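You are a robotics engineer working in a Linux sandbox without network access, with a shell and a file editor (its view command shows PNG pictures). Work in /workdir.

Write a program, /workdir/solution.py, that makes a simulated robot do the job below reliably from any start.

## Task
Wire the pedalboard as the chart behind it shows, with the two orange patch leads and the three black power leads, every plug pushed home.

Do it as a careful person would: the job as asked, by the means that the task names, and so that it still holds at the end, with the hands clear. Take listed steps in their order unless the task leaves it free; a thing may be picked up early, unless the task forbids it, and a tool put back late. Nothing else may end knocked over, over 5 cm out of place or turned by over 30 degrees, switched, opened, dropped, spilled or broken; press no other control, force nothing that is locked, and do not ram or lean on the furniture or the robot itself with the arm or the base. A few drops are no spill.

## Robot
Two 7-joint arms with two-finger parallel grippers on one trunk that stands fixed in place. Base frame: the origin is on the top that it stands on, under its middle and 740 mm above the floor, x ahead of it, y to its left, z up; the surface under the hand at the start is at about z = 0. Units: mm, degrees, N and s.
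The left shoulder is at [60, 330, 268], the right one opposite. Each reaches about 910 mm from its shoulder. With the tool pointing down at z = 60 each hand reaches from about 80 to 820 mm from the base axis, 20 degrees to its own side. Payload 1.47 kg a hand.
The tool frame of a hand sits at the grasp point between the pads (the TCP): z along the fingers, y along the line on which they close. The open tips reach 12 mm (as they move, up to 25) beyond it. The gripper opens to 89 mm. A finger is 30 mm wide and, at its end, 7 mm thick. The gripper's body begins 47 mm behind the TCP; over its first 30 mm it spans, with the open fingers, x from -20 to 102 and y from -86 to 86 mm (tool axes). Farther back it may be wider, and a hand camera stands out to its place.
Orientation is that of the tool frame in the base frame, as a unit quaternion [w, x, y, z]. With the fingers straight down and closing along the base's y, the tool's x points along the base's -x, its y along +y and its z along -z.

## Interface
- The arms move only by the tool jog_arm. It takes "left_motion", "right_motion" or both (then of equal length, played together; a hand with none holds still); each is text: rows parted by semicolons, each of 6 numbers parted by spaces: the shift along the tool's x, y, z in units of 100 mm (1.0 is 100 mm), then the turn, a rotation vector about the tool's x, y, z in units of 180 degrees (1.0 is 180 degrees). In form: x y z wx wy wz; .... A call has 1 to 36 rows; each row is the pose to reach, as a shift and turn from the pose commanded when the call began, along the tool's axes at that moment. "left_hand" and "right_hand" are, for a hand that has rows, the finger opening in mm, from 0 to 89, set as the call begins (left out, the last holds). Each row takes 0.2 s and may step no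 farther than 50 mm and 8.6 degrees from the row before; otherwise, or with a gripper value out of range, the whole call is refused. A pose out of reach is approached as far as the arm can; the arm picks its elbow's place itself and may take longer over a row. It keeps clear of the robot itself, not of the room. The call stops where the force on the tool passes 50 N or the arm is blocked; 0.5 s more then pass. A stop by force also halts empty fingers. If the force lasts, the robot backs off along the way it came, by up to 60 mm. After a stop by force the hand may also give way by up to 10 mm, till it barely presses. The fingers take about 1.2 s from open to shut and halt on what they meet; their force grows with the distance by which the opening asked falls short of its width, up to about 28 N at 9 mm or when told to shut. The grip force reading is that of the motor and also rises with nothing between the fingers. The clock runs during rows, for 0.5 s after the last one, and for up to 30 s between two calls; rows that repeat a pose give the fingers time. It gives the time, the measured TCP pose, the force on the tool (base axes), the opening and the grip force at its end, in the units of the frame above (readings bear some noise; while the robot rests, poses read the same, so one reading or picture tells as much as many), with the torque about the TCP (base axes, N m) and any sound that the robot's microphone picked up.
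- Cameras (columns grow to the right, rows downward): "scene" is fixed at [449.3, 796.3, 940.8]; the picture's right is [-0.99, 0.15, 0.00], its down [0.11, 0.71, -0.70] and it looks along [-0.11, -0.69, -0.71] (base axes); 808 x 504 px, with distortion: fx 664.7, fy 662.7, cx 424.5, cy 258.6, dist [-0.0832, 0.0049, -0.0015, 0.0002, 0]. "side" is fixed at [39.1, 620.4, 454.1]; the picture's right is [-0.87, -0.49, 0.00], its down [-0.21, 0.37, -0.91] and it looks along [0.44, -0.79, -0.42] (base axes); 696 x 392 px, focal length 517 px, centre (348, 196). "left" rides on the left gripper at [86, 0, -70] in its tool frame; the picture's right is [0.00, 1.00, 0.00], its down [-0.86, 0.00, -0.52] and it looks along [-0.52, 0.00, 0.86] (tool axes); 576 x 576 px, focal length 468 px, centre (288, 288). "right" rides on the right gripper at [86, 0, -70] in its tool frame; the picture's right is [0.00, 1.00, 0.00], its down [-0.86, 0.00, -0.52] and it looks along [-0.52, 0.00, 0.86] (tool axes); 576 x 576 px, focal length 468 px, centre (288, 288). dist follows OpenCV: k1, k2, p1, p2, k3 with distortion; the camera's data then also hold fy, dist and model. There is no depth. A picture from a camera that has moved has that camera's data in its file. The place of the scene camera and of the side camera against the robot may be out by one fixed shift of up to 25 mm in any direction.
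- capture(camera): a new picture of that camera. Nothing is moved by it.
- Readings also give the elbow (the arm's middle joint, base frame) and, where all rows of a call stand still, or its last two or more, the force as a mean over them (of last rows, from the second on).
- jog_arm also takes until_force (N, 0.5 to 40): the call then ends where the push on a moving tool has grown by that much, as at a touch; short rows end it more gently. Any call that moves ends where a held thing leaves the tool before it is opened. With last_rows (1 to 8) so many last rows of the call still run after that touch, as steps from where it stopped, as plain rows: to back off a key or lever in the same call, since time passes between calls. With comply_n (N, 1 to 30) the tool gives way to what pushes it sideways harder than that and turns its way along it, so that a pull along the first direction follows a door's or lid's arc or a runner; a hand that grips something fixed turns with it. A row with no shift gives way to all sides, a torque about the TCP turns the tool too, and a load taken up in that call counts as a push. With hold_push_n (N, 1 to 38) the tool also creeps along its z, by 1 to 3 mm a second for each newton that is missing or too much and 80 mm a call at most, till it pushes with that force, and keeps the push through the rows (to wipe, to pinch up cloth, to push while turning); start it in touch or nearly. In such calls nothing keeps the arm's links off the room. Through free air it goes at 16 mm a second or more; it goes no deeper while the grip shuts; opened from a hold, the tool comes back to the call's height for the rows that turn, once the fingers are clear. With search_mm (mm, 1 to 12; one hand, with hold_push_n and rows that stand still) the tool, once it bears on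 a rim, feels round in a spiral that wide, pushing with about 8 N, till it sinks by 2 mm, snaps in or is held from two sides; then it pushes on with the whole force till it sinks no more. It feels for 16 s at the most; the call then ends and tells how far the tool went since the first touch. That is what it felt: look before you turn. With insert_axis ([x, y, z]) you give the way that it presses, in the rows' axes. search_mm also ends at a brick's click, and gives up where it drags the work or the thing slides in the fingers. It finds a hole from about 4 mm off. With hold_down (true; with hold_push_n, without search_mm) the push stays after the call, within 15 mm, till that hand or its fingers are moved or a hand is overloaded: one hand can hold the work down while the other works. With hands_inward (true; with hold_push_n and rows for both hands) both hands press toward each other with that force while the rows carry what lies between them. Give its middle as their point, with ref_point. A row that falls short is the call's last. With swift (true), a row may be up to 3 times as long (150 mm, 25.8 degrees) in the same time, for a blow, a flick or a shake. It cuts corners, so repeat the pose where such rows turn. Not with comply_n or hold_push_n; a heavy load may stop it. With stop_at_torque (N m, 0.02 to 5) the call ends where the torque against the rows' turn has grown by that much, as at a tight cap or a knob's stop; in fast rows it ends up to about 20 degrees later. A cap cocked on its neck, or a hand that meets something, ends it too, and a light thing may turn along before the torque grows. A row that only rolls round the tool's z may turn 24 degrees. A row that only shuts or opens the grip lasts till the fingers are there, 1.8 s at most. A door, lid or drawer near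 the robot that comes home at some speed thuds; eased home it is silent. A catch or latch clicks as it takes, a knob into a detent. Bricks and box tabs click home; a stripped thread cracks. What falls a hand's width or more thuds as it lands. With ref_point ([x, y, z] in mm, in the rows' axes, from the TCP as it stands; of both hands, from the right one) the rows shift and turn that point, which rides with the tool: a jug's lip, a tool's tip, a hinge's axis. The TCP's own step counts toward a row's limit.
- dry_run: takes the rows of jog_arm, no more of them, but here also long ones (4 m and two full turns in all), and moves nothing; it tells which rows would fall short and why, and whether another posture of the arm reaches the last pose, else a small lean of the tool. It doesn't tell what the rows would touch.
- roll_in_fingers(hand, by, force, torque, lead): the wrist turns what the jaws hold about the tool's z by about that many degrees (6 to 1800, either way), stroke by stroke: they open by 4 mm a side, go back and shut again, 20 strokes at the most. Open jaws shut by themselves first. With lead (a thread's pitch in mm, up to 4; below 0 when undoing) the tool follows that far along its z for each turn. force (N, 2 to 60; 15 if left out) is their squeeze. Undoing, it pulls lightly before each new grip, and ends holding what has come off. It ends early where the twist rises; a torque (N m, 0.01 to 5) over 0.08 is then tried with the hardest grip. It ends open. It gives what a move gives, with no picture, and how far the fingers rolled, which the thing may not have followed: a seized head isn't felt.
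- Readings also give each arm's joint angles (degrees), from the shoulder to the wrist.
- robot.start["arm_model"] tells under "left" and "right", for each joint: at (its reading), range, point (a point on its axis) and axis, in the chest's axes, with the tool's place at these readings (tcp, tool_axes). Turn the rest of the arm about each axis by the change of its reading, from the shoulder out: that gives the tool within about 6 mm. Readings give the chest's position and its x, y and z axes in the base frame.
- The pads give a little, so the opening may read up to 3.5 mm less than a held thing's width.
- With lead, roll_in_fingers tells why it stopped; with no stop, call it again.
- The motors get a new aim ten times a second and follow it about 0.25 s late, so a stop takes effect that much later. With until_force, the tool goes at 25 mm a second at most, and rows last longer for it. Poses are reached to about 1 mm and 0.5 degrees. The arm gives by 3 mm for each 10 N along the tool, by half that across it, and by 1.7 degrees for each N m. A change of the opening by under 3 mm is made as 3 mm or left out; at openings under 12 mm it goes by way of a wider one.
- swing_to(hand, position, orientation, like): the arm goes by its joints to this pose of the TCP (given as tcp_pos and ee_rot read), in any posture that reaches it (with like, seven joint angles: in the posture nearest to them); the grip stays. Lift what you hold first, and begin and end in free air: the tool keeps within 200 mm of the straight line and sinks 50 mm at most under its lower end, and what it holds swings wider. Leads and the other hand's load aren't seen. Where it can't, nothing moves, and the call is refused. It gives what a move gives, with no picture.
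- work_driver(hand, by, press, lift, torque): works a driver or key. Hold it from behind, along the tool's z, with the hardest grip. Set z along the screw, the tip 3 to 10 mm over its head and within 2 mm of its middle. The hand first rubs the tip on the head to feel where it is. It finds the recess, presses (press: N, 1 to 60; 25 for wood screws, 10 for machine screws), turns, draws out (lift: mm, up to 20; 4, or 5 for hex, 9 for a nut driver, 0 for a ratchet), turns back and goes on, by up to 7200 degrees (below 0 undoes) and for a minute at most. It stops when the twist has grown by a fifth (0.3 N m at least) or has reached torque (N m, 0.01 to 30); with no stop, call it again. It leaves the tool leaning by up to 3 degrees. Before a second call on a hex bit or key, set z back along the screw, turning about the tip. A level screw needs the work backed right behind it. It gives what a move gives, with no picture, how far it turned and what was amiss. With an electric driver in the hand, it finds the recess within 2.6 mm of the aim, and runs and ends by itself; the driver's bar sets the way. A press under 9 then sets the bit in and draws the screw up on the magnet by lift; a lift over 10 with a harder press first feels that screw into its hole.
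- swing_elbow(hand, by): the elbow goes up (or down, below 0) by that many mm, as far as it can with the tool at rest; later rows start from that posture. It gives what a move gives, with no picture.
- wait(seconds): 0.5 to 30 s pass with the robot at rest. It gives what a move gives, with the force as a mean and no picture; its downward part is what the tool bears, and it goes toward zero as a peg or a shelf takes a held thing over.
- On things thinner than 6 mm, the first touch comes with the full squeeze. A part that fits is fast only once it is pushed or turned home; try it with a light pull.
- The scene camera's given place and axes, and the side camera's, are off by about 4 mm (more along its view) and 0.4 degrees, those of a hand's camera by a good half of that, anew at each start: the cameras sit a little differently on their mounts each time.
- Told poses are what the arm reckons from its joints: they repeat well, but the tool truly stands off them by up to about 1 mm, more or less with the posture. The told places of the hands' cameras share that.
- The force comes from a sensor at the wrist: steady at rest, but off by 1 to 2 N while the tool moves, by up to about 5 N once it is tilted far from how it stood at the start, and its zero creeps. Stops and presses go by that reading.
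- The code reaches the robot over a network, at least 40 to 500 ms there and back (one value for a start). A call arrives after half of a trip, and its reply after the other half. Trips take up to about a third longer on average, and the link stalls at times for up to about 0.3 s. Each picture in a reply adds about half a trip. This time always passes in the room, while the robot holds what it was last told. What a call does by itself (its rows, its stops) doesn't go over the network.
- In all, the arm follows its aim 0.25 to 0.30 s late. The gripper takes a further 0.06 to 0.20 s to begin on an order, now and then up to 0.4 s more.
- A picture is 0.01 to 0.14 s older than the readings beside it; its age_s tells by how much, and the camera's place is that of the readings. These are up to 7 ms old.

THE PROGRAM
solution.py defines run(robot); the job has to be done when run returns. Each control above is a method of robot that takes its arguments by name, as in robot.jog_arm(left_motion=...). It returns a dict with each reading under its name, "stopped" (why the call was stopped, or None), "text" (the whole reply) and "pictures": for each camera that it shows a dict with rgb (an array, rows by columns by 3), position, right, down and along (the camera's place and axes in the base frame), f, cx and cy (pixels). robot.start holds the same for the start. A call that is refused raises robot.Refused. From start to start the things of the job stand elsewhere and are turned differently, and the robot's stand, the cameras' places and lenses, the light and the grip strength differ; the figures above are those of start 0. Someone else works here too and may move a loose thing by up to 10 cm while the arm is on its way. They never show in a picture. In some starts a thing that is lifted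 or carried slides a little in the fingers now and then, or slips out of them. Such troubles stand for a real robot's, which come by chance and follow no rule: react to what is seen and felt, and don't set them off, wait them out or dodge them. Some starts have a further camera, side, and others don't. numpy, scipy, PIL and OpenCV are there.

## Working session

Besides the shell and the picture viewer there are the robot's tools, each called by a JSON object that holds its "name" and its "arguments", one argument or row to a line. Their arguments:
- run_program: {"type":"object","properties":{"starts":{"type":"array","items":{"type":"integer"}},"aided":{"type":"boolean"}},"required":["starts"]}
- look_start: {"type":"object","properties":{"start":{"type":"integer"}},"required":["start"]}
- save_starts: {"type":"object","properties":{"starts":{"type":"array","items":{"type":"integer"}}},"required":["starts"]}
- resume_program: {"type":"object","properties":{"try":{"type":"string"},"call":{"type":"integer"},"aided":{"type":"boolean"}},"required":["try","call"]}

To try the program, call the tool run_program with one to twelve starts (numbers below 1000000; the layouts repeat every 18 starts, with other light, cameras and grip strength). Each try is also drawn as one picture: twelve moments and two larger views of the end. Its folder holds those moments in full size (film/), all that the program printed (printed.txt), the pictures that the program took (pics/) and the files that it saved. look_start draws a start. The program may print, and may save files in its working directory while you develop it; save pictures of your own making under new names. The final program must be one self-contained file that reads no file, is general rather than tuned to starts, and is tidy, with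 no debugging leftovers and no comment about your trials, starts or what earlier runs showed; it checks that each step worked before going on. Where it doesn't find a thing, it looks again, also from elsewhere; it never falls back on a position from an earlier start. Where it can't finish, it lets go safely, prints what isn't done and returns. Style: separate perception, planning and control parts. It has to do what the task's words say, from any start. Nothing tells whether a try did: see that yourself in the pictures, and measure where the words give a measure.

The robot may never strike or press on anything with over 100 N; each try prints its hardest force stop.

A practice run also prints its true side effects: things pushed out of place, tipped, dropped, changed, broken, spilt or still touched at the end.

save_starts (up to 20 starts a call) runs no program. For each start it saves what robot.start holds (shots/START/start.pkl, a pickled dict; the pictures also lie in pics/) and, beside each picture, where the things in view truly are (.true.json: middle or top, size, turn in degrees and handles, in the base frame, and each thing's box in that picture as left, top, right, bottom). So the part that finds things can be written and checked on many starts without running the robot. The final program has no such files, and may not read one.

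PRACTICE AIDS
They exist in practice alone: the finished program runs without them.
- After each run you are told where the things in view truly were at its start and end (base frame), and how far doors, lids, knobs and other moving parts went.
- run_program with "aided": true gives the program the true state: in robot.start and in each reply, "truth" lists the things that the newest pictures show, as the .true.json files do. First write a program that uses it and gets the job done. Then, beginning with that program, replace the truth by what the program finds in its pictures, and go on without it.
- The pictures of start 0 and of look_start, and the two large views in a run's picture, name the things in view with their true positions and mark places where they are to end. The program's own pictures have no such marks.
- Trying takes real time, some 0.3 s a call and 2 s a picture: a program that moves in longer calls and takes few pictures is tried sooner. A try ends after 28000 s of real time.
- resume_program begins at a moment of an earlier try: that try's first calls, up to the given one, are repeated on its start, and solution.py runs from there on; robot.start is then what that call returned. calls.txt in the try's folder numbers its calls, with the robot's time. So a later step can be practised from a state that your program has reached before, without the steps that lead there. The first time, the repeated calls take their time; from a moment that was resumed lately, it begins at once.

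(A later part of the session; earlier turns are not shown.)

View /workdir/tmp/a.png

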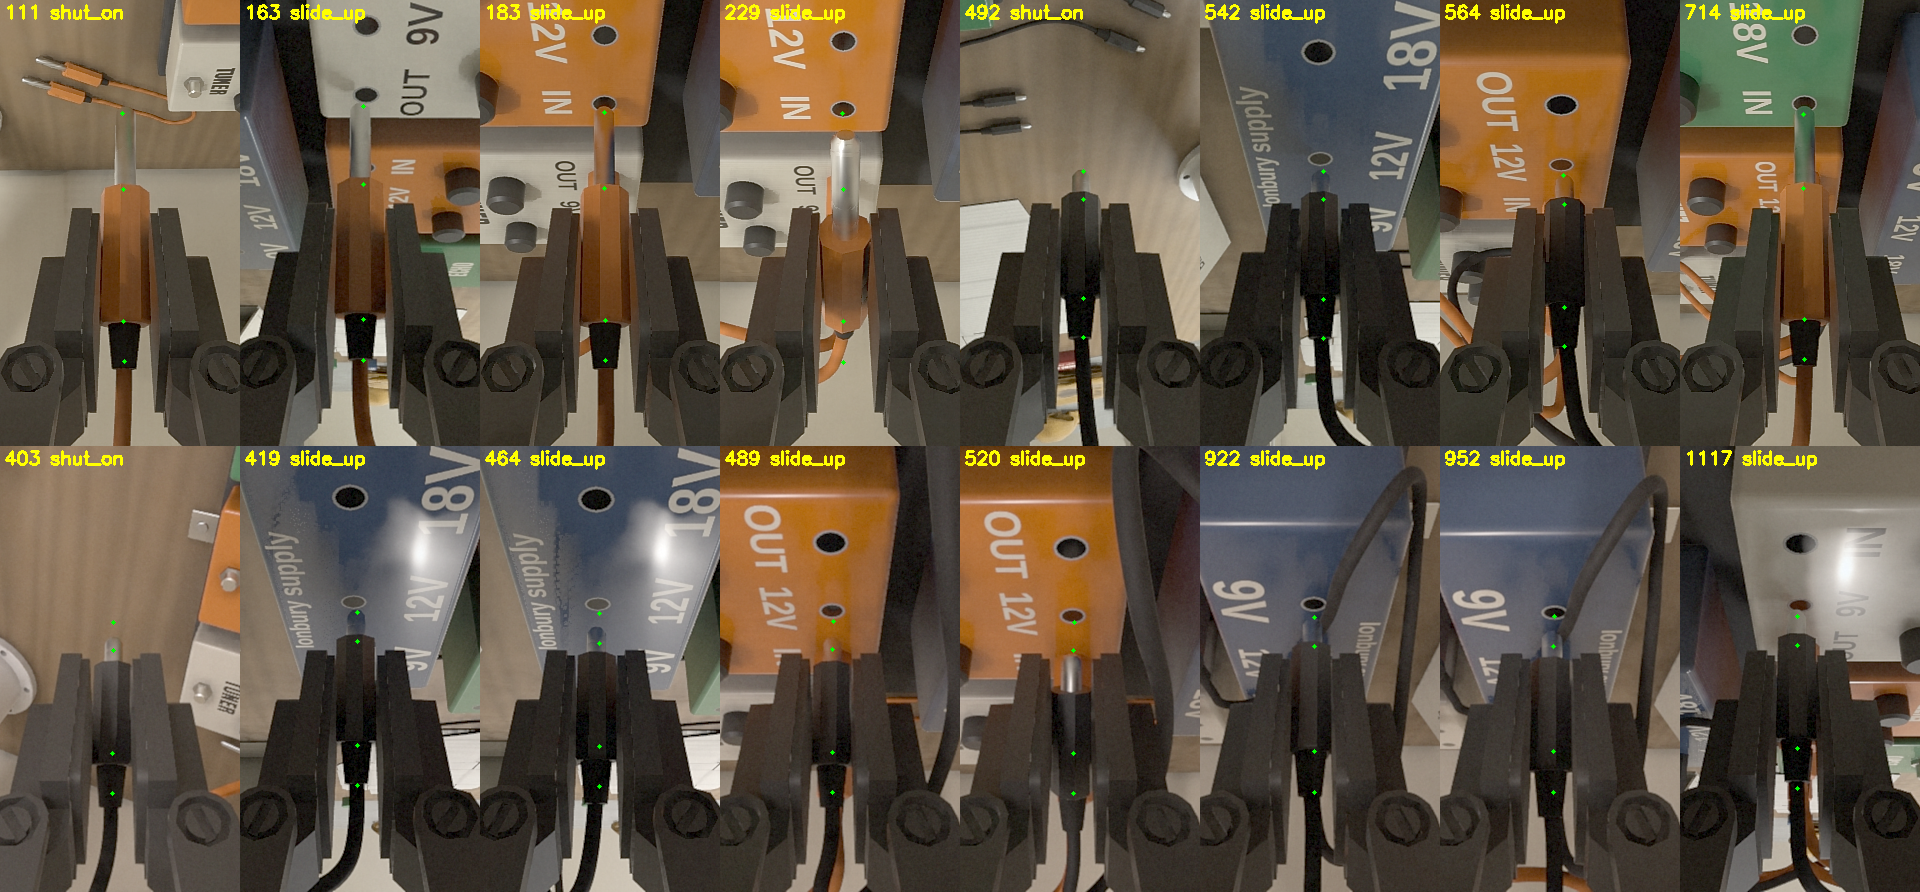

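```bash
cd /workdir && wc -l src/*.py main.py dev.py fake.py && cat build.sh && cat src/a_base.py src/b_facts.py
```

```text
   105 src/a_base.py
    58 src/b_facts.py
   171 src/bb_see.py
   275 src/bb_see2.py
   405 src/c_plan.py
   122 src/cc_poses.py
   147 src/d_control.py
   434 src/e_job.py
  1717 main.py
    90 dev.py
    74 fake.py
  3598 total
cd /workdir/src; cat a_base.py b_facts.py bb_see.py bb_see2.py c_plan.py cc_poses.py d_control.py e_job.py > ../main.py
"""Wires a pedalboard with two patch leads and three power leads.

The plugs lie flat but go in from above. So each lead is lifted by one plug, which lets the other
plug hang point down; the free hand takes that one upright, the hands change roles, and with an
upright plug in each hand the lead is carried to the board and pushed home plug by plug.

Parts: facts about the things, geometry, perception, planning, control, and the job itself.
Units are mm, degrees and N; places are in the base frame unless said otherwise.
"""
import contextlib
import itertools
import math
from dataclasses import dataclass, replace

import cv2
import numpy as np
from scipy import ndimage
from scipy.optimize import least_squares
from scipy.spatial import KDTree
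from scipy.spatial.transform import Rotation

# ======================================================================================
# Geometry
# ======================================================================================

UP = np.array([0.0, 0.0, 1.0])


def unit(v):
    v = np.asarray(v, float)
    return v / np.linalg.norm(v, axis=-1, keepdims=True)


def heading(azimuth):
    """The level direction that lies so many degrees to the left of straight ahead."""
    return np.array([math.cos(math.radians(azimuth)), math.sin(math.radians(azimuth)), 0.0])


def azimuth_of(v):
    return math.degrees(math.atan2(v[1], v[0]))


def angle_between(a, b):
    return math.degrees(math.acos(np.clip(unit(a) @ unit(b), -1, 1)))


def turn(axis, degrees):
    return Rotation.from_rotvec(unit(axis) * math.radians(degrees)).as_matrix()


def turn_onto(a, b):
    """The least turn that takes direction a to direction b."""
    return Rotation.align_vectors([unit(b)], [unit(a)])[0].as_matrix()


@dataclass
class Pose:
    p: np.ndarray
    R: np.ndarray

    def out(self, local):
        return np.asarray(local, float) @ self.R.T + self.p

    def into(self, point):
        return (np.asarray(point, float) - self.p) @ self.R

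    def shifted(self, by):
        return Pose(self.p + by, self.R)

    def turned(self, pivot, axis, degrees):
        R = turn(axis, degrees)
        return Pose(pivot + R @ (self.p - pivot), R @ self.R)

    def towards(self, other, share):
        spin = Rotation.from_matrix(other.R @ self.R.T).as_rotvec()
        return Pose(self.p + share * (other.p - self.p), Rotation.from_rotvec(share * spin).as_matrix() @ self.R)

    def gap(self, other):
        """How far another pose is away: (mm, degrees)."""
        return (float(np.linalg.norm(other.p - self.p)),
                math.degrees(Rotation.from_matrix(other.R @ self.R.T).magnitude()))

    @staticmethod
    def placing(local, point, R):
        """The pose of orientation R that has its own point `local` at `point`."""
        return Pose(np.asarray(point, float) - R @ np.asarray(local, float), R)


def leaning(azimuth, lean):
    """Tool axes with the fingers down and leaning towards an azimuth, the camera on the side behind."""
    h = heading(azimuth)
    s, c = math.sin(math.radians(lean)), math.cos(math.radians(lean))
    z, x = h * s - UP * c, -h * c - UP * s
    return np.column_stack([x, np.cross(z, x), z])


CAMERA_IN_TOOL = np.array([86.0, 0.0, -70.0])


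def viewpoint(target, azimuth, lean, distance, off_axis=20.0):
    """A tool pose whose camera has the target in view, so many degrees off the line of the fingers."""
    R = leaning(azimuth, lean)
    sight = R @ (-math.sin(math.radians(off_axis)), 0, math.cos(math.radians(off_axis)))
    return Pose.placing(CAMERA_IN_TOOL, np.asarray(target, float) - distance * sight, R)

# ======================================================================================
# Facts about the things
# ======================================================================================

@dataclass(frozen=True)
class Kind:
    """A kind of lead. From its point a plug has a pin, a body and a strain relief."""
    name: str
    pin: float
    pin_radius: float
    body: float
    radius: float
    relief: float
    cord: float

    @property
    def length(self):
        return self.pin + self.body + self.relief


PATCH = Kind("orange patch", pin=28.5, pin_radius=3.1, body=38.0, radius=7.0, relief=9.5, cord=255.0)
POWER = Kind("black power", pin=9.5, pin_radius=2.75, body=29.0, radius=6.0, relief=9.5, cord=330.0)

# The board's frame lies in the middle jack of the middle pedal: x towards the chart, y to the left.
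JACKS = {
    "TUNER IN": (0, -138, 0), "TUNER 9V": (0, -108, 0), "TUNER OUT": (0, -78, 0),
    "FUZZ IN": (0, -30, 0), "FUZZ 12V": (0, 0, 0), "FUZZ OUT": (0, 30, 0),
    "ECHO IN": (0, 78, 0), "ECHO 18V": (0, 108, 0), "ECHO OUT": (0, 138, 0),
    "supply 18V": (69, -45, 10), "supply 12V": (69, 0, 10), "supply 9V": (69, 45, 10),
}


@dataclass(frozen=True)
class Link:
    """A connection of the chart: each hand's jack, and the hand that plugs in first."""
    kind: Kind
    left: str
    right: str
    first: str

    def jack(self, side):
        return self.left if side == "left" else self.right


# In this order no tall plug ever stands on the side that a hand leans in from.
CHART = [
    Link(PATCH, left="FUZZ IN", right="TUNER OUT", first="right"),
    Link(POWER, left="FUZZ 12V", right="supply 12V", first="right"),
    Link(PATCH, left="ECHO IN", right="FUZZ OUT", first="right"),
    Link(POWER, left="supply 9V", right="TUNER 9V", first="left"),
    Link(POWER, left="ECHO 18V", right="supply 18V", first="right"),
]

JACK_POINTS = np.array(list(JACKS.values()), float)
JACK_HEIGHT = 64.3
BOARD_BOXES = [((-118, -162, -65), (110, 162, -50)), ((-102, -153, -65), (14, 153, 0)),
               ((36, -76, -65), (92, 76, 10)), ((-96, -140, -65), (-33, 140, 17))]
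```

```bash
cd /workdir && cat src/e_job.py
```

```text
# ======================================================================================
# The job
# ======================================================================================

MOST_TROUBLES = 6


class Job:
    def __init__(self, robot):
        self.rig = Rig(robot)
        self.room = self.rig.room
        self.holds = {}
        self.missed = []

    def say(self, text):
        print(f"{self.rig.readings['clock']:.0f} s: {text}")

    def look(self, side):
        return self.rig.look(side)

    # ---- Finding the board

    def park(self, side):
        poses = rest_poses(side)
        if all(self.rig.pose(side).gap(pose)[0] > 10 for pose in poses):
            self.rig.travel(side, [[pose] for pose in poses], wrist=1)

    def look_from(self, side, poses):
        """A view from the best of the poses, as a list that is empty if the hand can't get there."""
        try:
            self.rig.travel(side, [[pose] for pose in poses])
        except NoWay:
            return []
        return [self.look(side)]

    def locate_board(self):
        views = [View.of(self.rig.robot.start["pictures"][side], side) for side in SIDES]
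        self.room.board = find_board(views)
        for side in ("right", "left"):
            self.park(side)
            if self.room.board is None:
                views.append(self.look(side))
                self.room.board = find_board(views[-1:]) or find_board(views)
        for x, y in ((320, -120), (320, 80), (220, -200), (380, -260)):
            if self.room.board is None:
                views += self.look_from("left", [viewpoint((x, y, 0), azimuth, 5, 470) for azimuth in (-90, -50, -130)])
                self.room.board = find_board(views[-1:]) or find_board(views)
        if self.room.board is None:
            raise Trouble("the pedalboard is not to be seen")
        return views

    def survey(self):
        """Finds the board and the wall, and how the cameras sit on the hands."""
        views = self.locate_board()
        middle = self.room.board.out((25, 0, 0))
        stands = [(0, 22, 230), (35, 8, 270), (-28, -5, 280), (60, 0, 300), (10, -12, 300), (0, 5, 340)]
        for side in ("left", "right"):
            found = []
            for turned, lean, distance in stands:
                if len(found) < 3:
                    azimuth = FACING[side] * (1 + turned / 90)
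                    found += self.look_from(side, [viewpoint(middle, azimuth, lean, distance)])
            views += found
            self.park(side)
        self.room.board, self.rig.mounts, used = calibrate(views, self.room.board)
        if min(used.values()) < 2:
            raise Trouble("the jacks don't show in enough pictures")
        wall_y = find_wall([view.corrected(self.rig.mounts[view.side]) for view in views], self.room.board)
        if wall_y is not None:
            self.room.wall_y = min(wall_y, self.room.wall_y + 15)
        self.say(f"the board is at {np.round(self.room.board.p, 1)}, the wall at y = {self.room.wall_y:.0f}")

    # ---- Picking a lead up

    def search_stands(self, kind):
        """(hand, place on the table) to look at, the likeliest first."""
        x, y, _ = self.room.board.p
        right = [("right", (x - 130, y - 285)), ("right", (x + 20, y - 285))]
        left = [("left", (x - 170, y + 300)), ("left", (x - 20, y + 300))]
        front = [("right", (x - 210, y - 110)), ("left", (x - 210, y + 90))]
        far = [("left", (x - 120, y + 520))]
        return right + front + left + far if kind is PATCH else left + front + far + right

    def pick(self, kind):
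        for side, (x, y) in self.search_stands(kind):
            self.rig.grip(side, 89)
            target = np.array([max(x, 190), y, 0])
            poses = [viewpoint(target, azimuth, -12, 340, 17) for azimuth in (180, FACING[side], 0, -FACING[side])]
            for view in self.look_from(side, poses):
                plugs = lying_plugs(view, kind, self.room)
                if self.pick_among(plugs, side) or self.pick_among([place for plug in plugs for place in cord_places(view, plug)], side):
                    return
            self.park(side)
        self.missed.clear()
        raise Trouble(f"no {kind.name} lead is to be seen where a hand can take it")

    def pick_among(self, plugs, looker):
        """Tries the best grasp of the plugs that a hand can get to. False if there is none."""
        rig = self.rig
        plugs = [plug for plug in plugs if sum(np.linalg.norm(plug.front - place) < 10 for place in self.missed) < 2]
        for side in (looker, OTHER[looker]):
            for plug, options in rank_grasps(rig.planner, plugs, side, rig.posture(side)):
                _, ways, descents = zip(*options)
                with contextlib.suppress(NoWay):
                    self.park(OTHER[side])
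                    rig.grip(side, TABLE_OPENING)
                    self.pick_plug(side, plug, ways[rig.travel(side, descents, fine=True)])
                    return True
        return False

    def pick_plug(self, side, plug, way):
        """Takes a plug, or a place on its cord, from a pose above it."""
        rig, kind = self.rig, plug.kind
        self.missed.append(plug.front)
        rig.glide([{side: [table_grasp(plug, *way).shifted(70 * UP)]}])
        view = self.look(side)
        if plug.down_cord:
            plug, width = refine_cord_place(view, plug), 2.5
        else:
            plug, width = refine_plug([view], plug, (3, 3, 0), (0.08, 0.08, 0), (2.5, 1.6, 1.0)), 2 * kind.radius - 0.6
        if plug.score < LYING_SCORE:
            raise Trouble(f"the lead is no longer at {np.round(plug.rear)}")
        grasp = table_grasp(plug, *way)
        rig.glide([{side: [grasp.shifted(45 * UP), grasp.shifted(14 * UP)]}])
        rig.jog({side: grasp}, until_force=5)
        if rig.pose(side).p[2] - grasp.p[2] > 4 or abs(rig.grip(side, 0) - width) > 1.8:
            rig.grip(side, TABLE_OPENING)
            rig.jog({side: grasp.shifted(70 * UP)})
            raise Trouble(f"the fingers did not get hold of the lead at {np.round(plug.rear)}")
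        self.holds[side] = Hold(plug.seen_from(rig.pose(side)), upright=False)
        self.say(f"the {side} hand has taken up the {kind.name} lead")
        rig.jog({side: grasp.shifted(70 * UP)})

    # ---- Getting both plugs upright

    def check_holds(self):
        for side in list(self.holds):
            if self.rig.opening(side) < (8 if self.holds[side].upright else 1.2):
                del self.holds[side]
                raise Trouble(f"the plug has slipped out of the {side} hand")

    def hang(self, side):
        """Lifts a lead till its other plug hangs free, and brings that to the hand-over place."""
        rig, hold = self.rig, self.holds[side]
        pose = rig.pose(side)
        if np.linalg.norm(hold.hang_place(pose) - HAND_OVER) < 30 and rig.posture(side)[6] > -120:
            return
        rise = 150 - hold.hang_place(pose)[2]
        if rise > 10:
            across = (HAND_OVER - pose.p) * (1, 1, 0)
            rig.glide([{side: [Pose(pose.p + (rise - less) * UP + share * across + (ahead, 0, 0), pose.R)]}
                       for less in (0, 50, 100, 180) for share, ahead in ((0, 0), (0, 80), (0.3, 0), (0.3, 80), (0.6, 0), (0.6, 80))], step=15)
            self.check_holds()
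        floor = min(rig.pose(side).p[2], HAND_OVER[2] + hold.plug.kind.cord - hold.plug.down_cord - 80) - 30
        ahead = max(rig.pose(side).p[0] + 20, self.room.board.p[0], 350)
        goals = [[hold.dangling(side, HAND_OVER, lean, turned)]
                 for turned in (0, 25, -25) for lean in ((10, 18) if hold.upright else (15, 30))]
        try:
            rig.travel(side, goals, keep=lambda p, R: (p[:, 2] > floor) & (p[:, 0] < ahead) & (R[:, 2, 2] < -0.4))
        except NoWay:
            rig.travel(side, goals, keep=lambda p, R: p[:, 2] > floor - 80)
        self.check_holds()

    def still_view(self, side):
        """A view once the hanging plug has stopped swinging."""
        for seconds in (8, 6, 8, 10, 15, 20):
            self.rig.wait(seconds)
            self.check_holds()
            views = [self.look(side), self.look(side)]
            if not moved(*views):
                break
        return views[1]

    def find_hanging(self, side):
        rig, holder = self.rig, OTHER[side]
        kind, near = self.holds[holder].plug.kind, self.holds[holder].hang_place(rig.pose(holder))
        views = []
        self.room.hanging = (near - 60 * UP, near + 280 * UP)
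        try:
            for stands, reach in ((((30, 115), (-26, 115), (0, 100)), 45), (((45, 190), (-12, 190), (15, 170)), 90)):
                for turned, back in stands:
                    azimuths = [FACING[side] * (1 + (turned + more) / 90) for more in (0, 10, -10)]
                    rig.travel(side, [[Pose.placing(GRASP_POINT, near - back * heading(azimuth) + (back - 55) * UP, leaning(azimuth, lean))]
                                      for lean in (25, 10) for azimuth in azimuths], wrist=1)
                    views.append(self.still_view(side) if len(views) % 3 == 0 else self.look(side))
                plug = hanging_plug(views[-3:], kind, near, reach)
                if plug.score > HANGING_SCORE:
                    return plug, views[-3:]
        finally:
            self.room.hanging = None
        raise Trouble("the hanging plug is not to be seen")

    def twirl(self, side, angles):
        """Turns a hanging lead about the vertical by the first of the angles that its hand can follow."""
        pose = self.rig.pose(side)
        pivot = self.holds[side].hang_place(pose)
        with contextlib.suppress(NoWay):
            self.rig.glide([{side: [pose.turned(pivot, UP, share * angle) for share in (0.5, 1)]} for angle in angles])

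    def take_hanging(self, side):
        """Takes the hanging plug upright. If its point leans towards the hand, the cord is in the way."""
        rig, holder = self.rig, OTHER[side]
        rig.grip(side, 60)
        plug, views = self.find_hanging(side)
        if plug.axis @ heading(FACING[side]) < -0.16:
            off = (FACING[side] - azimuth_of(plug.axis)) % 360 - 180
            self.twirl(holder, sorted((off + 95, off - 95), key=abs))
            plug, views = self.find_hanging(side)
        grasps = [upright_grasp(plug, FACING[side] + turned) for turned in (0, 15, -15, 30, -30, 50, -50)]
        grasp, way_in = grasps[rig.glide([{side: [grasp.shifted(-55 * way_in), grasp]} for grasp, way_in in grasps], step=14)]
        rig.settle(side, grasp)
        view = self.look(side)
        again = refine_plug(views + [view, view], plug, (1, 1, 1), (0.03, 0.03, 0.03), (1.5, 1.0))
        if np.linalg.norm(again.front - plug.front) > 4 or again.score < HANGING_SCORE or not self.shut_on(side, again):
            rig.grip(side, 60)
            rig.jog({side: grasp.shifted(-70 * way_in)})
            self.twirl(holder, (40, -40))
            raise Trouble("the fingers missed the hanging plug")
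        self.say(f"the {side} hand has a plug upright")

    def shut_on(self, side, plug):
        """Shuts the fingers on a plug that stands or hangs between them. Returns whether they hold it."""
        if abs(self.rig.grip(side, 0) - 2 * plug.kind.radius) > 2.5:
            return False
        held = plug.seen_from(self.rig.pose(side))
        self.holds[side] = Hold(Plug(held.kind, held.front * (1, 0, 1), unit(held.axis * (1, 0, 1))), upright=True)
        return True

    def side_by_side(self, height, apart=140):
        """Poses with both plugs level with each other, so far above the hand-over place."""
        return {side: hold.carrying(side, HAND_OVER + height * UP - apart / 2 * heading(FACING[side]), GRASP_LEAN)
                for side, hold in self.holds.items()}

    def come_level(self):
        self.rig.glide([{side: [pose] for side, pose in self.side_by_side(height, apart).items()}
                        for height, apart in ((120, 140), (150, 160), (60, 140))])
        self.check_holds()

    def let_hang(self, side):
        """Lowers this hand's plug till it all but hangs from the other hand, and lets it go."""
        rig, holder, hold = self.rig, OTHER[side], self.holds[side]
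        self.come_level()
        back = -heading(FACING[side])
        rig.glide([{holder: [self.holds[holder].dangling(holder, HAND_OVER, 10)],
                    side: [hold.carrying(side, HAND_OVER + 25 * back + (slack + hold.plug.down_cord) * UP, lean)]}
                   for slack in (25, 60) for lean in ((GRASP_LEAN,) if hold.upright else (55, 45, 35))])
        self.check_holds()
        rig.grip(side, 60)
        del self.holds[side]
        pose = rig.pose(side)
        rig.glide([{side: [pose.shifted(far * back + up * UP)]} for far, up in ((70, 40), (55, 70), (40, 40))])

    # ---- Plugging in

    def jack_place(self, jack):
        return self.room.board.out(JACKS[jack])

    def carry_to_board(self, link):
        """Brings the first plug over the board, with the second waiting beside it and higher up."""
        rig, first, second = self.rig, link.first, OTHER[link.first]
        self.come_level()
        place = self.jack_place(link.jack(first))
        over = place + self.room.board.R @ slide_starts(link.jack(first), self.room.standing)[0] / 2
        waiting = [place + far * heading(FACING[first] * (1 + turned / 90)) + 0.33 * link.kind.cord * UP
                   for far, turned in ((125, 20), (125, 45), (140, 20), (140, 45), (140, 70))]
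        rig.glide([{side: [self.holds[side].standing(side, point * (1, 1, 0) + 240 * UP), self.holds[side].standing(side, point)]
                    for side, point in ((first, over + 125 * UP), (second, point))} for point in waiting])
        self.check_holds()

    def slide_up(self, side, place, offset, thorough):
        """Brings the held plug's point down beside a jack and along the top to just over it."""
        rig, hold = self.rig, self.holds[side]
        start = hold.standing(side, place + offset + (2 if thorough else 4) * UP)
        height = max(rig.pose(side).p[2] - start.p[2], 90)
        rig.glide([{side: [start.shifted(up * UP), start.shifted(22 * UP)]} for up in (max(height, 120), height, 50)], step=20)
        self.check_holds()
        if rig.jog({side: start}, until_force=6):
            rig.jog({side: rig.pose(side).shifted(3 * UP)})
        if offset.any():
            low = rig.pose(side).p[2] - start.p[2]
            for shift in ([-offset - 9 * unit(offset)] if thorough else []) + [-offset]:
                rig.jog({side: start.shifted(shift + max(low, 0) * UP)}, until_force=6)

    def push_home(self, side, place):
        """Pushes the held plug into the jack under it. Returns whether it snapped home."""
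        rig, hold = self.rig, self.holds[side]
        for force, search in ((32, 6), (38, 9)):
            snapped = rig.push(side, hold.plug.axis, force, search)
            miss = hold.plug.carried_by(rig.pose(side)).front - place
            if snapped and np.linalg.norm(miss[:2]) < 14:
                return True
            if miss[2] > hold.plug.kind.pin - 3:
                rig.jog({side: rig.pose(side).shifted(6 * UP)})
                rig.jog({side: hold.standing(side, place + 3 * UP)}, until_force=6)
        rig.jog({side: rig.pose(side).shifted((hold.plug.kind.pin + 25) * UP)}, step=8)
        return False

    def plug_in(self, side, jack):
        """Plugs the held plug in, lets it go and draws the hand away."""
        rig, hold, place = self.rig, self.holds[side], self.jack_place(jack)
        for attempt, offset in enumerate(slide_starts(jack, self.room.standing)):
            self.slide_up(side, place, self.room.board.R @ offset, thorough=attempt > 0)
            if self.push_home(side, place):
                break
        else:
            hold.upright = False
            raise Trouble(f"the plug did not snap into {jack}")
        rig.grip(side, 2 * hold.plug.kind.radius + 7)
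        del self.holds[side]
        self.room.standing[jack] = hold.plug.kind
        self.say(f"{jack} is plugged")
        self.draw_away(side)

    def draw_away(self, side):
        """Draws an open hand back and up from the board, taking care not to pull on a cord."""
        rig, back = self.rig, -heading(FACING[side])
        rig.jog({side: rig.pose(side).shifted(30 * back + 45 * UP)}, until_force=6)
        pose = rig.pose(side)
        rig.glide([{side: [pose.shifted(far * back + up * UP)]} for far, up in ((70, 110), (40, 120), (10, 120), (10, 70))], until_force=6)

    def pull_out(self, side, jack):
        """Takes a standing plug upright and pulls it out of its jack."""
        rig, kind = self.rig, self.room.standing[jack]
        plug = Plug(kind, self.jack_place(jack), -UP)
        grasp, way_in = upright_grasp(plug, FACING[side])
        rig.grip(side, 2 * kind.radius + 7)
        del self.room.standing[jack]
        try:
            before = grasp.shifted(45 * UP - 30 * way_in)
            rig.travel(side, [[before.shifted(110 * UP - far * way_in), before, grasp] for far in (40, 10)], fine=True, wrist=1)
            rig.glide([{side: [before]}])
            rig.jog({side: grasp}, until_force=8)
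            if rig.pose(side).gap(grasp)[0] > 3 or not self.shut_on(side, plug):
                rig.grip(side, 2 * kind.radius + 7)
                self.draw_away(side)
                raise Trouble(f"the fingers did not get hold of the plug in {jack}")
        except Trouble:
            self.room.standing[jack] = kind
            raise
        rig.jog({side: grasp.shifted((kind.pin + 45) * UP)}, step=4)
        rig.popped = False
        self.check_holds()

    # ---- The whole

    def next_step(self, link):
        """Does what brings a link nearer to done, going by what the hands hold and what is plugged."""
        self.check_holds()
        plugged = [side for side in SIDES if link.jack(side) in self.room.standing]
        awry = [side for side, hold in self.holds.items() if not hold.upright]
        if plugged:
            side = OTHER[plugged[0]]
            if side in self.holds and not awry:
                self.plug_in(side, link.jack(side))
            else:
                self.pull_out(plugged[0], link.jack(plugged[0]))
        elif not self.holds:
            for side in SIDES:
                self.park(side)
            self.pick(link.kind)
        elif len(self.holds) == 1:
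            side, = self.holds
            self.hang(side)
            self.take_hanging(OTHER[side])
        elif awry:
            self.let_hang(awry[0])
        else:
            self.carry_to_board(link)
            self.plug_in(link.first, link.jack(link.first))

    def is_done(self, link):
        return link.left in self.room.standing and link.right in self.room.standing

    def inspect(self):
        """Looks at the board from all round, and strikes off the plugs whose jacks are seen to be empty."""
        self.rig.popped = False
        for side in SIDES:
            self.park(side)
            self.rig.grip(side, 89)
        middle = self.room.board.out((25, 0, 0))
        for side in SIDES:
            for turned, lean in ((0, 0), (50, 10), (-30, 0)):
                azimuth = FACING[side] * (1 + turned / 90)
                for view in self.look_from(side, [viewpoint(middle, azimuth, lean, far) for far in (290, 340)]):
                    for jack in empty_jacks(view, self.room.board, self.room.standing):
                        self.say(f"{jack} is empty")
                        del self.room.standing[jack]
            self.park(side)

    def wire(self, link):
        """Works on a link till it is done or has gone wrong too often."""
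        troubles = 0
        while not self.is_done(link) and troubles < MOST_TROUBLES:
            try:
                self.next_step(link)
            except Trouble as trouble:
                self.say(trouble)
                troubles += 1
        self.let_go()

    def let_go(self):
        """Sets down what the hands still hold, as low as they can get, and opens them."""
        for side, hold in list(self.holds.items()):
            pose = self.rig.pose(side)
            with contextlib.suppress(Trouble):
                self.rig.glide([{side: [Pose(pose.p * (1, 1, 0) + height * UP, pose.R)]} for height in range(70, 400, 40)], until_force=6)
            self.rig.grip(side, 2 * hold.plug.kind.radius + 10)
            del self.holds[side]
            with contextlib.suppress(Trouble):
                self.draw_away(side)
                self.park(side)

    def run(self):
        self.survey()
        for link in 2 * CHART:
            self.wire(link)
            if self.rig.popped:
                self.inspect()
        for side in SIDES:
            self.park(side)


def run(robot):
    job = Job(robot)
    try:
        job.run()
    except Trouble as trouble:
        job.say(trouble)
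        with contextlib.suppress(Trouble):
            job.let_go()
    for link in CHART:
        if not job.is_done(link):
            print(f"not done: the {link.kind.name} lead from {link.right} to {link.left}")
```

```bash
cd /workdir && cat src/d_control.py src/cc_poses.py
```

```text
# ======================================================================================
# Control: the robot's calls
# ======================================================================================

class Refusal(Trouble):
    """The robot refused a call."""


class Rig:
    """The robot with its latest readings. Moves go through the planner and raise Trouble if they fail."""

    def __init__(self, robot):
        self.robot = robot
        self.readings = robot.start
        self.arms = {side: Arm(robot.start, side) for side in SIDES}
        centres, radii = self.arms["right"].spheres(self.posture("right")[None], self.opening("right"))
        self.room = Room(wall_y=(centres[0, :, 1] - radii).min() + 8)
        self.planner = Planner(self.arms, self.room)
        self.mounts = {side: np.zeros(6) for side in SIDES}
        self.popped = False

    def pose(self, side):
        w, x, y, z = self.readings[side + "_ee_rot"]
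        return Pose(np.array(self.readings[side + "_tcp_pos"], float), Rotation.from_quat([x, y, z, w]).as_matrix())

    def posture(self, side):
        return np.array(self.readings[side + "_joint angles"], float)

    def opening(self, side):
        return float(self.readings[side + "_opening"])

    def force(self, side):
        return np.array(self.readings[side + "_ft_force"], float)

    def heard(self, sound):
        return sound in str(self.readings.get("heard"))

    def state(self):
        return {side: (self.posture(side), self.opening(side)) for side in SIDES}

    def _call(self, name, **arguments):
        try:
            self.readings = getattr(self.robot, name)(**arguments)
        except self.robot.Refused as refusal:
            raise Refusal(f"{name} was refused: {refusal}") from refusal
        self.popped |= self.heard("pop")
        return self.readings["stopped"]

    def look(self, side):
        picture = self.robot.capture(camera=side)["pictures"][side]
        return View.of(picture, side).corrected(self.mounts[side])

    def wait(self, seconds):
        self._call("wait", seconds=seconds)

    def grip(self, side, opening):
        """Sets the fingers and returns the opening that they reach."""
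        self._call("jog_arm", **{side + "_motion": "0 0 0 0 0 0", side + "_hand": float(opening)})
        return self.opening(side)

    def jog(self, goals, step=30.0, **options):
        """Straight moves of one hand or both, unchecked. Returns why the robot stopped, if it did."""
        gaps = [self.pose(side).gap(goal) for side, goal in goals.items()]
        count = max(max(math.ceil(distance / step), math.ceil(angle / 6)) for distance, angle in gaps)
        count = min(36, max(1, count))
        for side, goal in goals.items():
            now = self.pose(side)
            whole = np.concatenate([now.into(goal.p) / 100, Rotation.from_matrix(now.R.T @ goal.R).as_rotvec() / math.pi])
            options[side + "_motion"] = "; ".join(" ".join(f"{value:.5f}" for value in whole * (k + 1) / count)
                                                  for k in range(count))
        return self._call("jog_arm", **options)

    def swing(self, side, postures):
        """Moves an arm by its joints through the postures, in smaller steps where the robot refuses a whole one."""
        for q in postures:
            pose = self.arms[side].pose(q)
            x, y, z, w = Rotation.from_matrix(pose.R).as_quat().tolist()
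            try:
                stopped = self._call("swing_to", hand=side, position=pose.p.tolist(), orientation=[w, x, y, z], like=q.tolist())
            except Refusal:
                if np.abs(q - self.posture(side)).max() < 15:
                    raise
                self.swing(side, [(q + self.posture(side)) / 2, q])
            else:
                if stopped:
                    raise Trouble(stopped)

    def _with_growing_caution(self, move):
        """Makes a planned move, planning it anew with wider margins whenever the robot refuses it."""
        try:
            for self.planner.caution in (0, 10, 22, 36):
                with contextlib.suppress(Refusal):
                    return move()
        finally:
            self.planner.caution = 0
        raise NoWay("the robot refuses the move")

    def travel(self, side, choices, fine=False, wrist=0, keep=None):
        """Takes a hand round all obstacles to the start of the best of several lists of poses.

        The rest of that list can then be jogged through. Returns the index of the list.
        """
        def move():
            found = self.planner.route(side, choices, self.state(), fine, wrist, keep)
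            if found is None:
                raise NoWay(f"the {side} hand has no free way to {np.round(choices[0][0].p)}")
            self.swing(side, found[1])
            return found[0]

        return self._with_growing_caution(move)

    def glide(self, choices, fine=True, **options):
        """Checked straight moves along the first of the choices that keeps clear; returns its index.

        A choice gives a list of poses for one hand, or lists of equal length for both.
        """
        def set_elbows():
            for index, paths in enumerate(choices):
                whole = {side: [self.pose(side), *poses] for side, poses in paths.items()}
                swings = self.planner.elbow_swings(whole, self.state(), fine)
                if swings is not None:
                    for side, postures in swings.items():
                        self.swing(side, postures)
                    return index
            raise NoWay(f"no straight move to {[np.round(poses[-1].p).tolist() for poses in choices[0].values()]} keeps clear")

        chosen = self._with_growing_caution(set_elbows)
        for poses in zip(*choices[chosen].values()):
            stopped = self.jog(dict(zip(choices[chosen], poses)), **options)
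            if stopped:
                raise Trouble(stopped)
        return chosen

    def push(self, side, axis, force, search):
        """Feels for a hole along a tool-frame axis and pushes into it. Returns whether it snapped."""
        self._call("jog_arm", **{side + "_motion": "; ".join(["0 0 0 0 0 0"] * 3)}, hold_push_n=force,
                   search_mm=search, insert_axis=np.asarray(axis).tolist())
        return self.heard("snap")

    def settle(self, side, goal):
        """Takes out what a move has fallen short by."""
        for _ in range(2):
            distance, angle = self.pose(side).gap(goal)
            if distance < 0.45 and angle < 0.4:
                break
            self.jog({side: goal})


# ======================================================================================
# Planning: how the hands hold and carry the plugs
# ======================================================================================

FACING = {"left": -90.0, "right": 90.0}
HALF_TURN = np.diag([-1.0, -1.0, 1.0])
GRASP_POINT = np.array([-6.0, 0.0, 13.5])
GRASP_LEAN = 28.0
GRASP_BEHIND = {PATCH: 32.0, POWER: 26.5}
PAD_CORNERS = np.array([(16.0, 0.0, 25.0), (-16.0, 0.0, 25.0)])
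CORD_BEND = 28.0
TABLE_OPENING = 27.0
# Where plugs are to hang: within easy reach of both hands, high above the cords on the board.
HAND_OVER = np.array([250.0, 0.0, 250.0])


@dataclass
class Hold:
    """A plug in a hand, in the tool's frame. Only an upright hold can plug it in."""
    plug: Plug
    upright: bool

    def axes(self, side, lean, turned=0.0):
        """Tool axes that lean towards the other hand, with the cord leaving on that side."""
        R = leaning(FACING[side] + turned, lean)
        return R if self.plug.axis[0] > 0 else R @ HALF_TURN

    def carrying(self, side, place, lean, turned=0.0):
        """The tool pose that has the middle of the plug's body at a place."""
        return Pose.placing(self.plug.at(self.plug.kind.body / 2), place, self.axes(side, lean, turned))

    def standing(self, side, point):
        """The tool pose that has the plug point down with its point at a place."""
        R = leaning(FACING[side], GRASP_LEAN)
        return Pose.placing(self.plug.point, point, turn_onto(R @ self.plug.axis, -UP) @ R)

    def hang_place(self, pose):
        """Where the middle of the body of the lead's other plug will hang."""
        plug = self.plug.carried_by(pose)
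        kind, bend = plug.kind, math.radians(angle_between(plug.axis, UP)) / 2
        out = 2 * CORD_BEND * math.sin(bend) * heading(azimuth_of(-plug.axis))
        drop = kind.cord - plug.down_cord + kind.relief + kind.body / 2 - 2 * CORD_BEND * (1 - math.cos(bend))
        return plug.rear + out - drop * UP

    def dangling(self, side, place, lean, turned=0.0):
        """The tool pose that lets the lead's other plug hang at a place."""
        R = self.axes(side, lean, turned)
        return Pose(place - self.hang_place(Pose(np.zeros(3), R)), R)


def table_grasp(plug, lean, camera_at_point):
    """The tool pose that pinches a lying plug's body, or a place on a cord.

    The fingers lean towards the plug's point and reach down to what it lies on.
    """
    R = leaning(azimuth_of(plug.axis), lean) @ (HALF_TURN if camera_at_point else np.eye(3))
    lowest = PAD_CORNERS[np.argmin(PAD_CORNERS @ R[2])] * (min(1, abs(lean) / 25), 1, 1)
    pose = Pose.placing(lowest, plug.rear if plug.down_cord else plug.at(plug.kind.body / 2), R)
    pose.p[2] = plug.front[2] - plug.kind.radius + 0.5 - (PAD_CORNERS @ R[2]).min()
    return pose


def upright_grasp(plug, azimuth):
    """The tool pose that takes a hanging or standing plug, and the direction in which it comes in."""
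    tilt = turn_onto(-UP, plug.axis)
    pose = Pose.placing(GRASP_POINT, plug.at(GRASP_BEHIND[plug.kind]), tilt @ leaning(azimuth, GRASP_LEAN))
    return pose, tilt @ heading(azimuth)


def bends_well(plug, plugs, side):
    """Whether a lead that this hand lifts by this plug will have its loop lean towards the robot.

    A cord keeps the bend that it lay in; lifted by its other plug, it leans over the supply's jacks.
    """
    partner = plug.front + 36 * np.sign(FACING[side]) * np.cross(UP, plug.axis)
    return any(np.linalg.norm(other.front - partner) < 12 and angle_between(other.axis, plug.axis) < 15 for other in plugs)


def grasp_options(planner, plug, side, posture):
    """(merit, lean and camera side, descent) for the ways in which a hand can take a lying plug, the best first."""
    options = []
    leans = (0, -8, 8) if plug.down_cord else (0, 15, 30, -18, 42)
    for rank, way in enumerate(itertools.product(leans, (False, True))):
        grasp = table_grasp(plug, *way)
        for descent in ([grasp.shifted(height * UP), grasp] for height in (70, 190)):
            found = planner.postures(side, descent, {side: (posture, TABLE_OPENING)}, fine=True)
            if found:
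                options.append((found[0][0] - 2.5 * rank, way, descent))
                break
        if options and options[-1][0] > 15:
            break
    return sorted(options, key=lambda option: -option[0])


def rank_grasps(planner, plugs, side, posture):
    """(plug, its grasp options) for the lying plugs that a hand can take, the best first."""
    ranked = []
    for plug in sorted(plugs, key=lambda plug: -plug.score):
        options = grasp_options(planner, plug, side, posture) if len(ranked) < 6 else []
        if options:
            ranked.append((min(options[0][0], 15) + 100 * plug.score + 28 * bends_well(plug, plugs, side), plug, options))
    return [entry[1:] for entry in sorted(ranked, key=lambda entry: -entry[0])]


def rest_poses(side):
    """Poses in which a hand is out of the other's way."""
    stands = (((280, 300, 340), 1), ((280, 300, 340), 1.4), ((240, 250, 340), 1.7), ((220, 200, 340), 2))
    return [Pose((x, 0, z) - out * heading(FACING[side]), leaning(FACING[side] * share, 5)) for (x, out, z), share in stands]


def slide_starts(jack, standing):
    """Offsets on the board from which a plug may slide up to a jack, the best first.

    Coming in low from outside pushes the loops of other cords aside, not down under the plug.
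    """
    x, y, _ = JACKS[jack]
    outward = np.sign(y)
    blocked = any(JACKS[other][0] == x and 0 < outward * (JACKS[other][1] - y) < 90 for other in standing)
    outside = np.array([0, 0 if blocked else 55 * outward, 0])
    return [outside, outside + (-12, 0, 0), np.array([14.0, 0, 0])]
```

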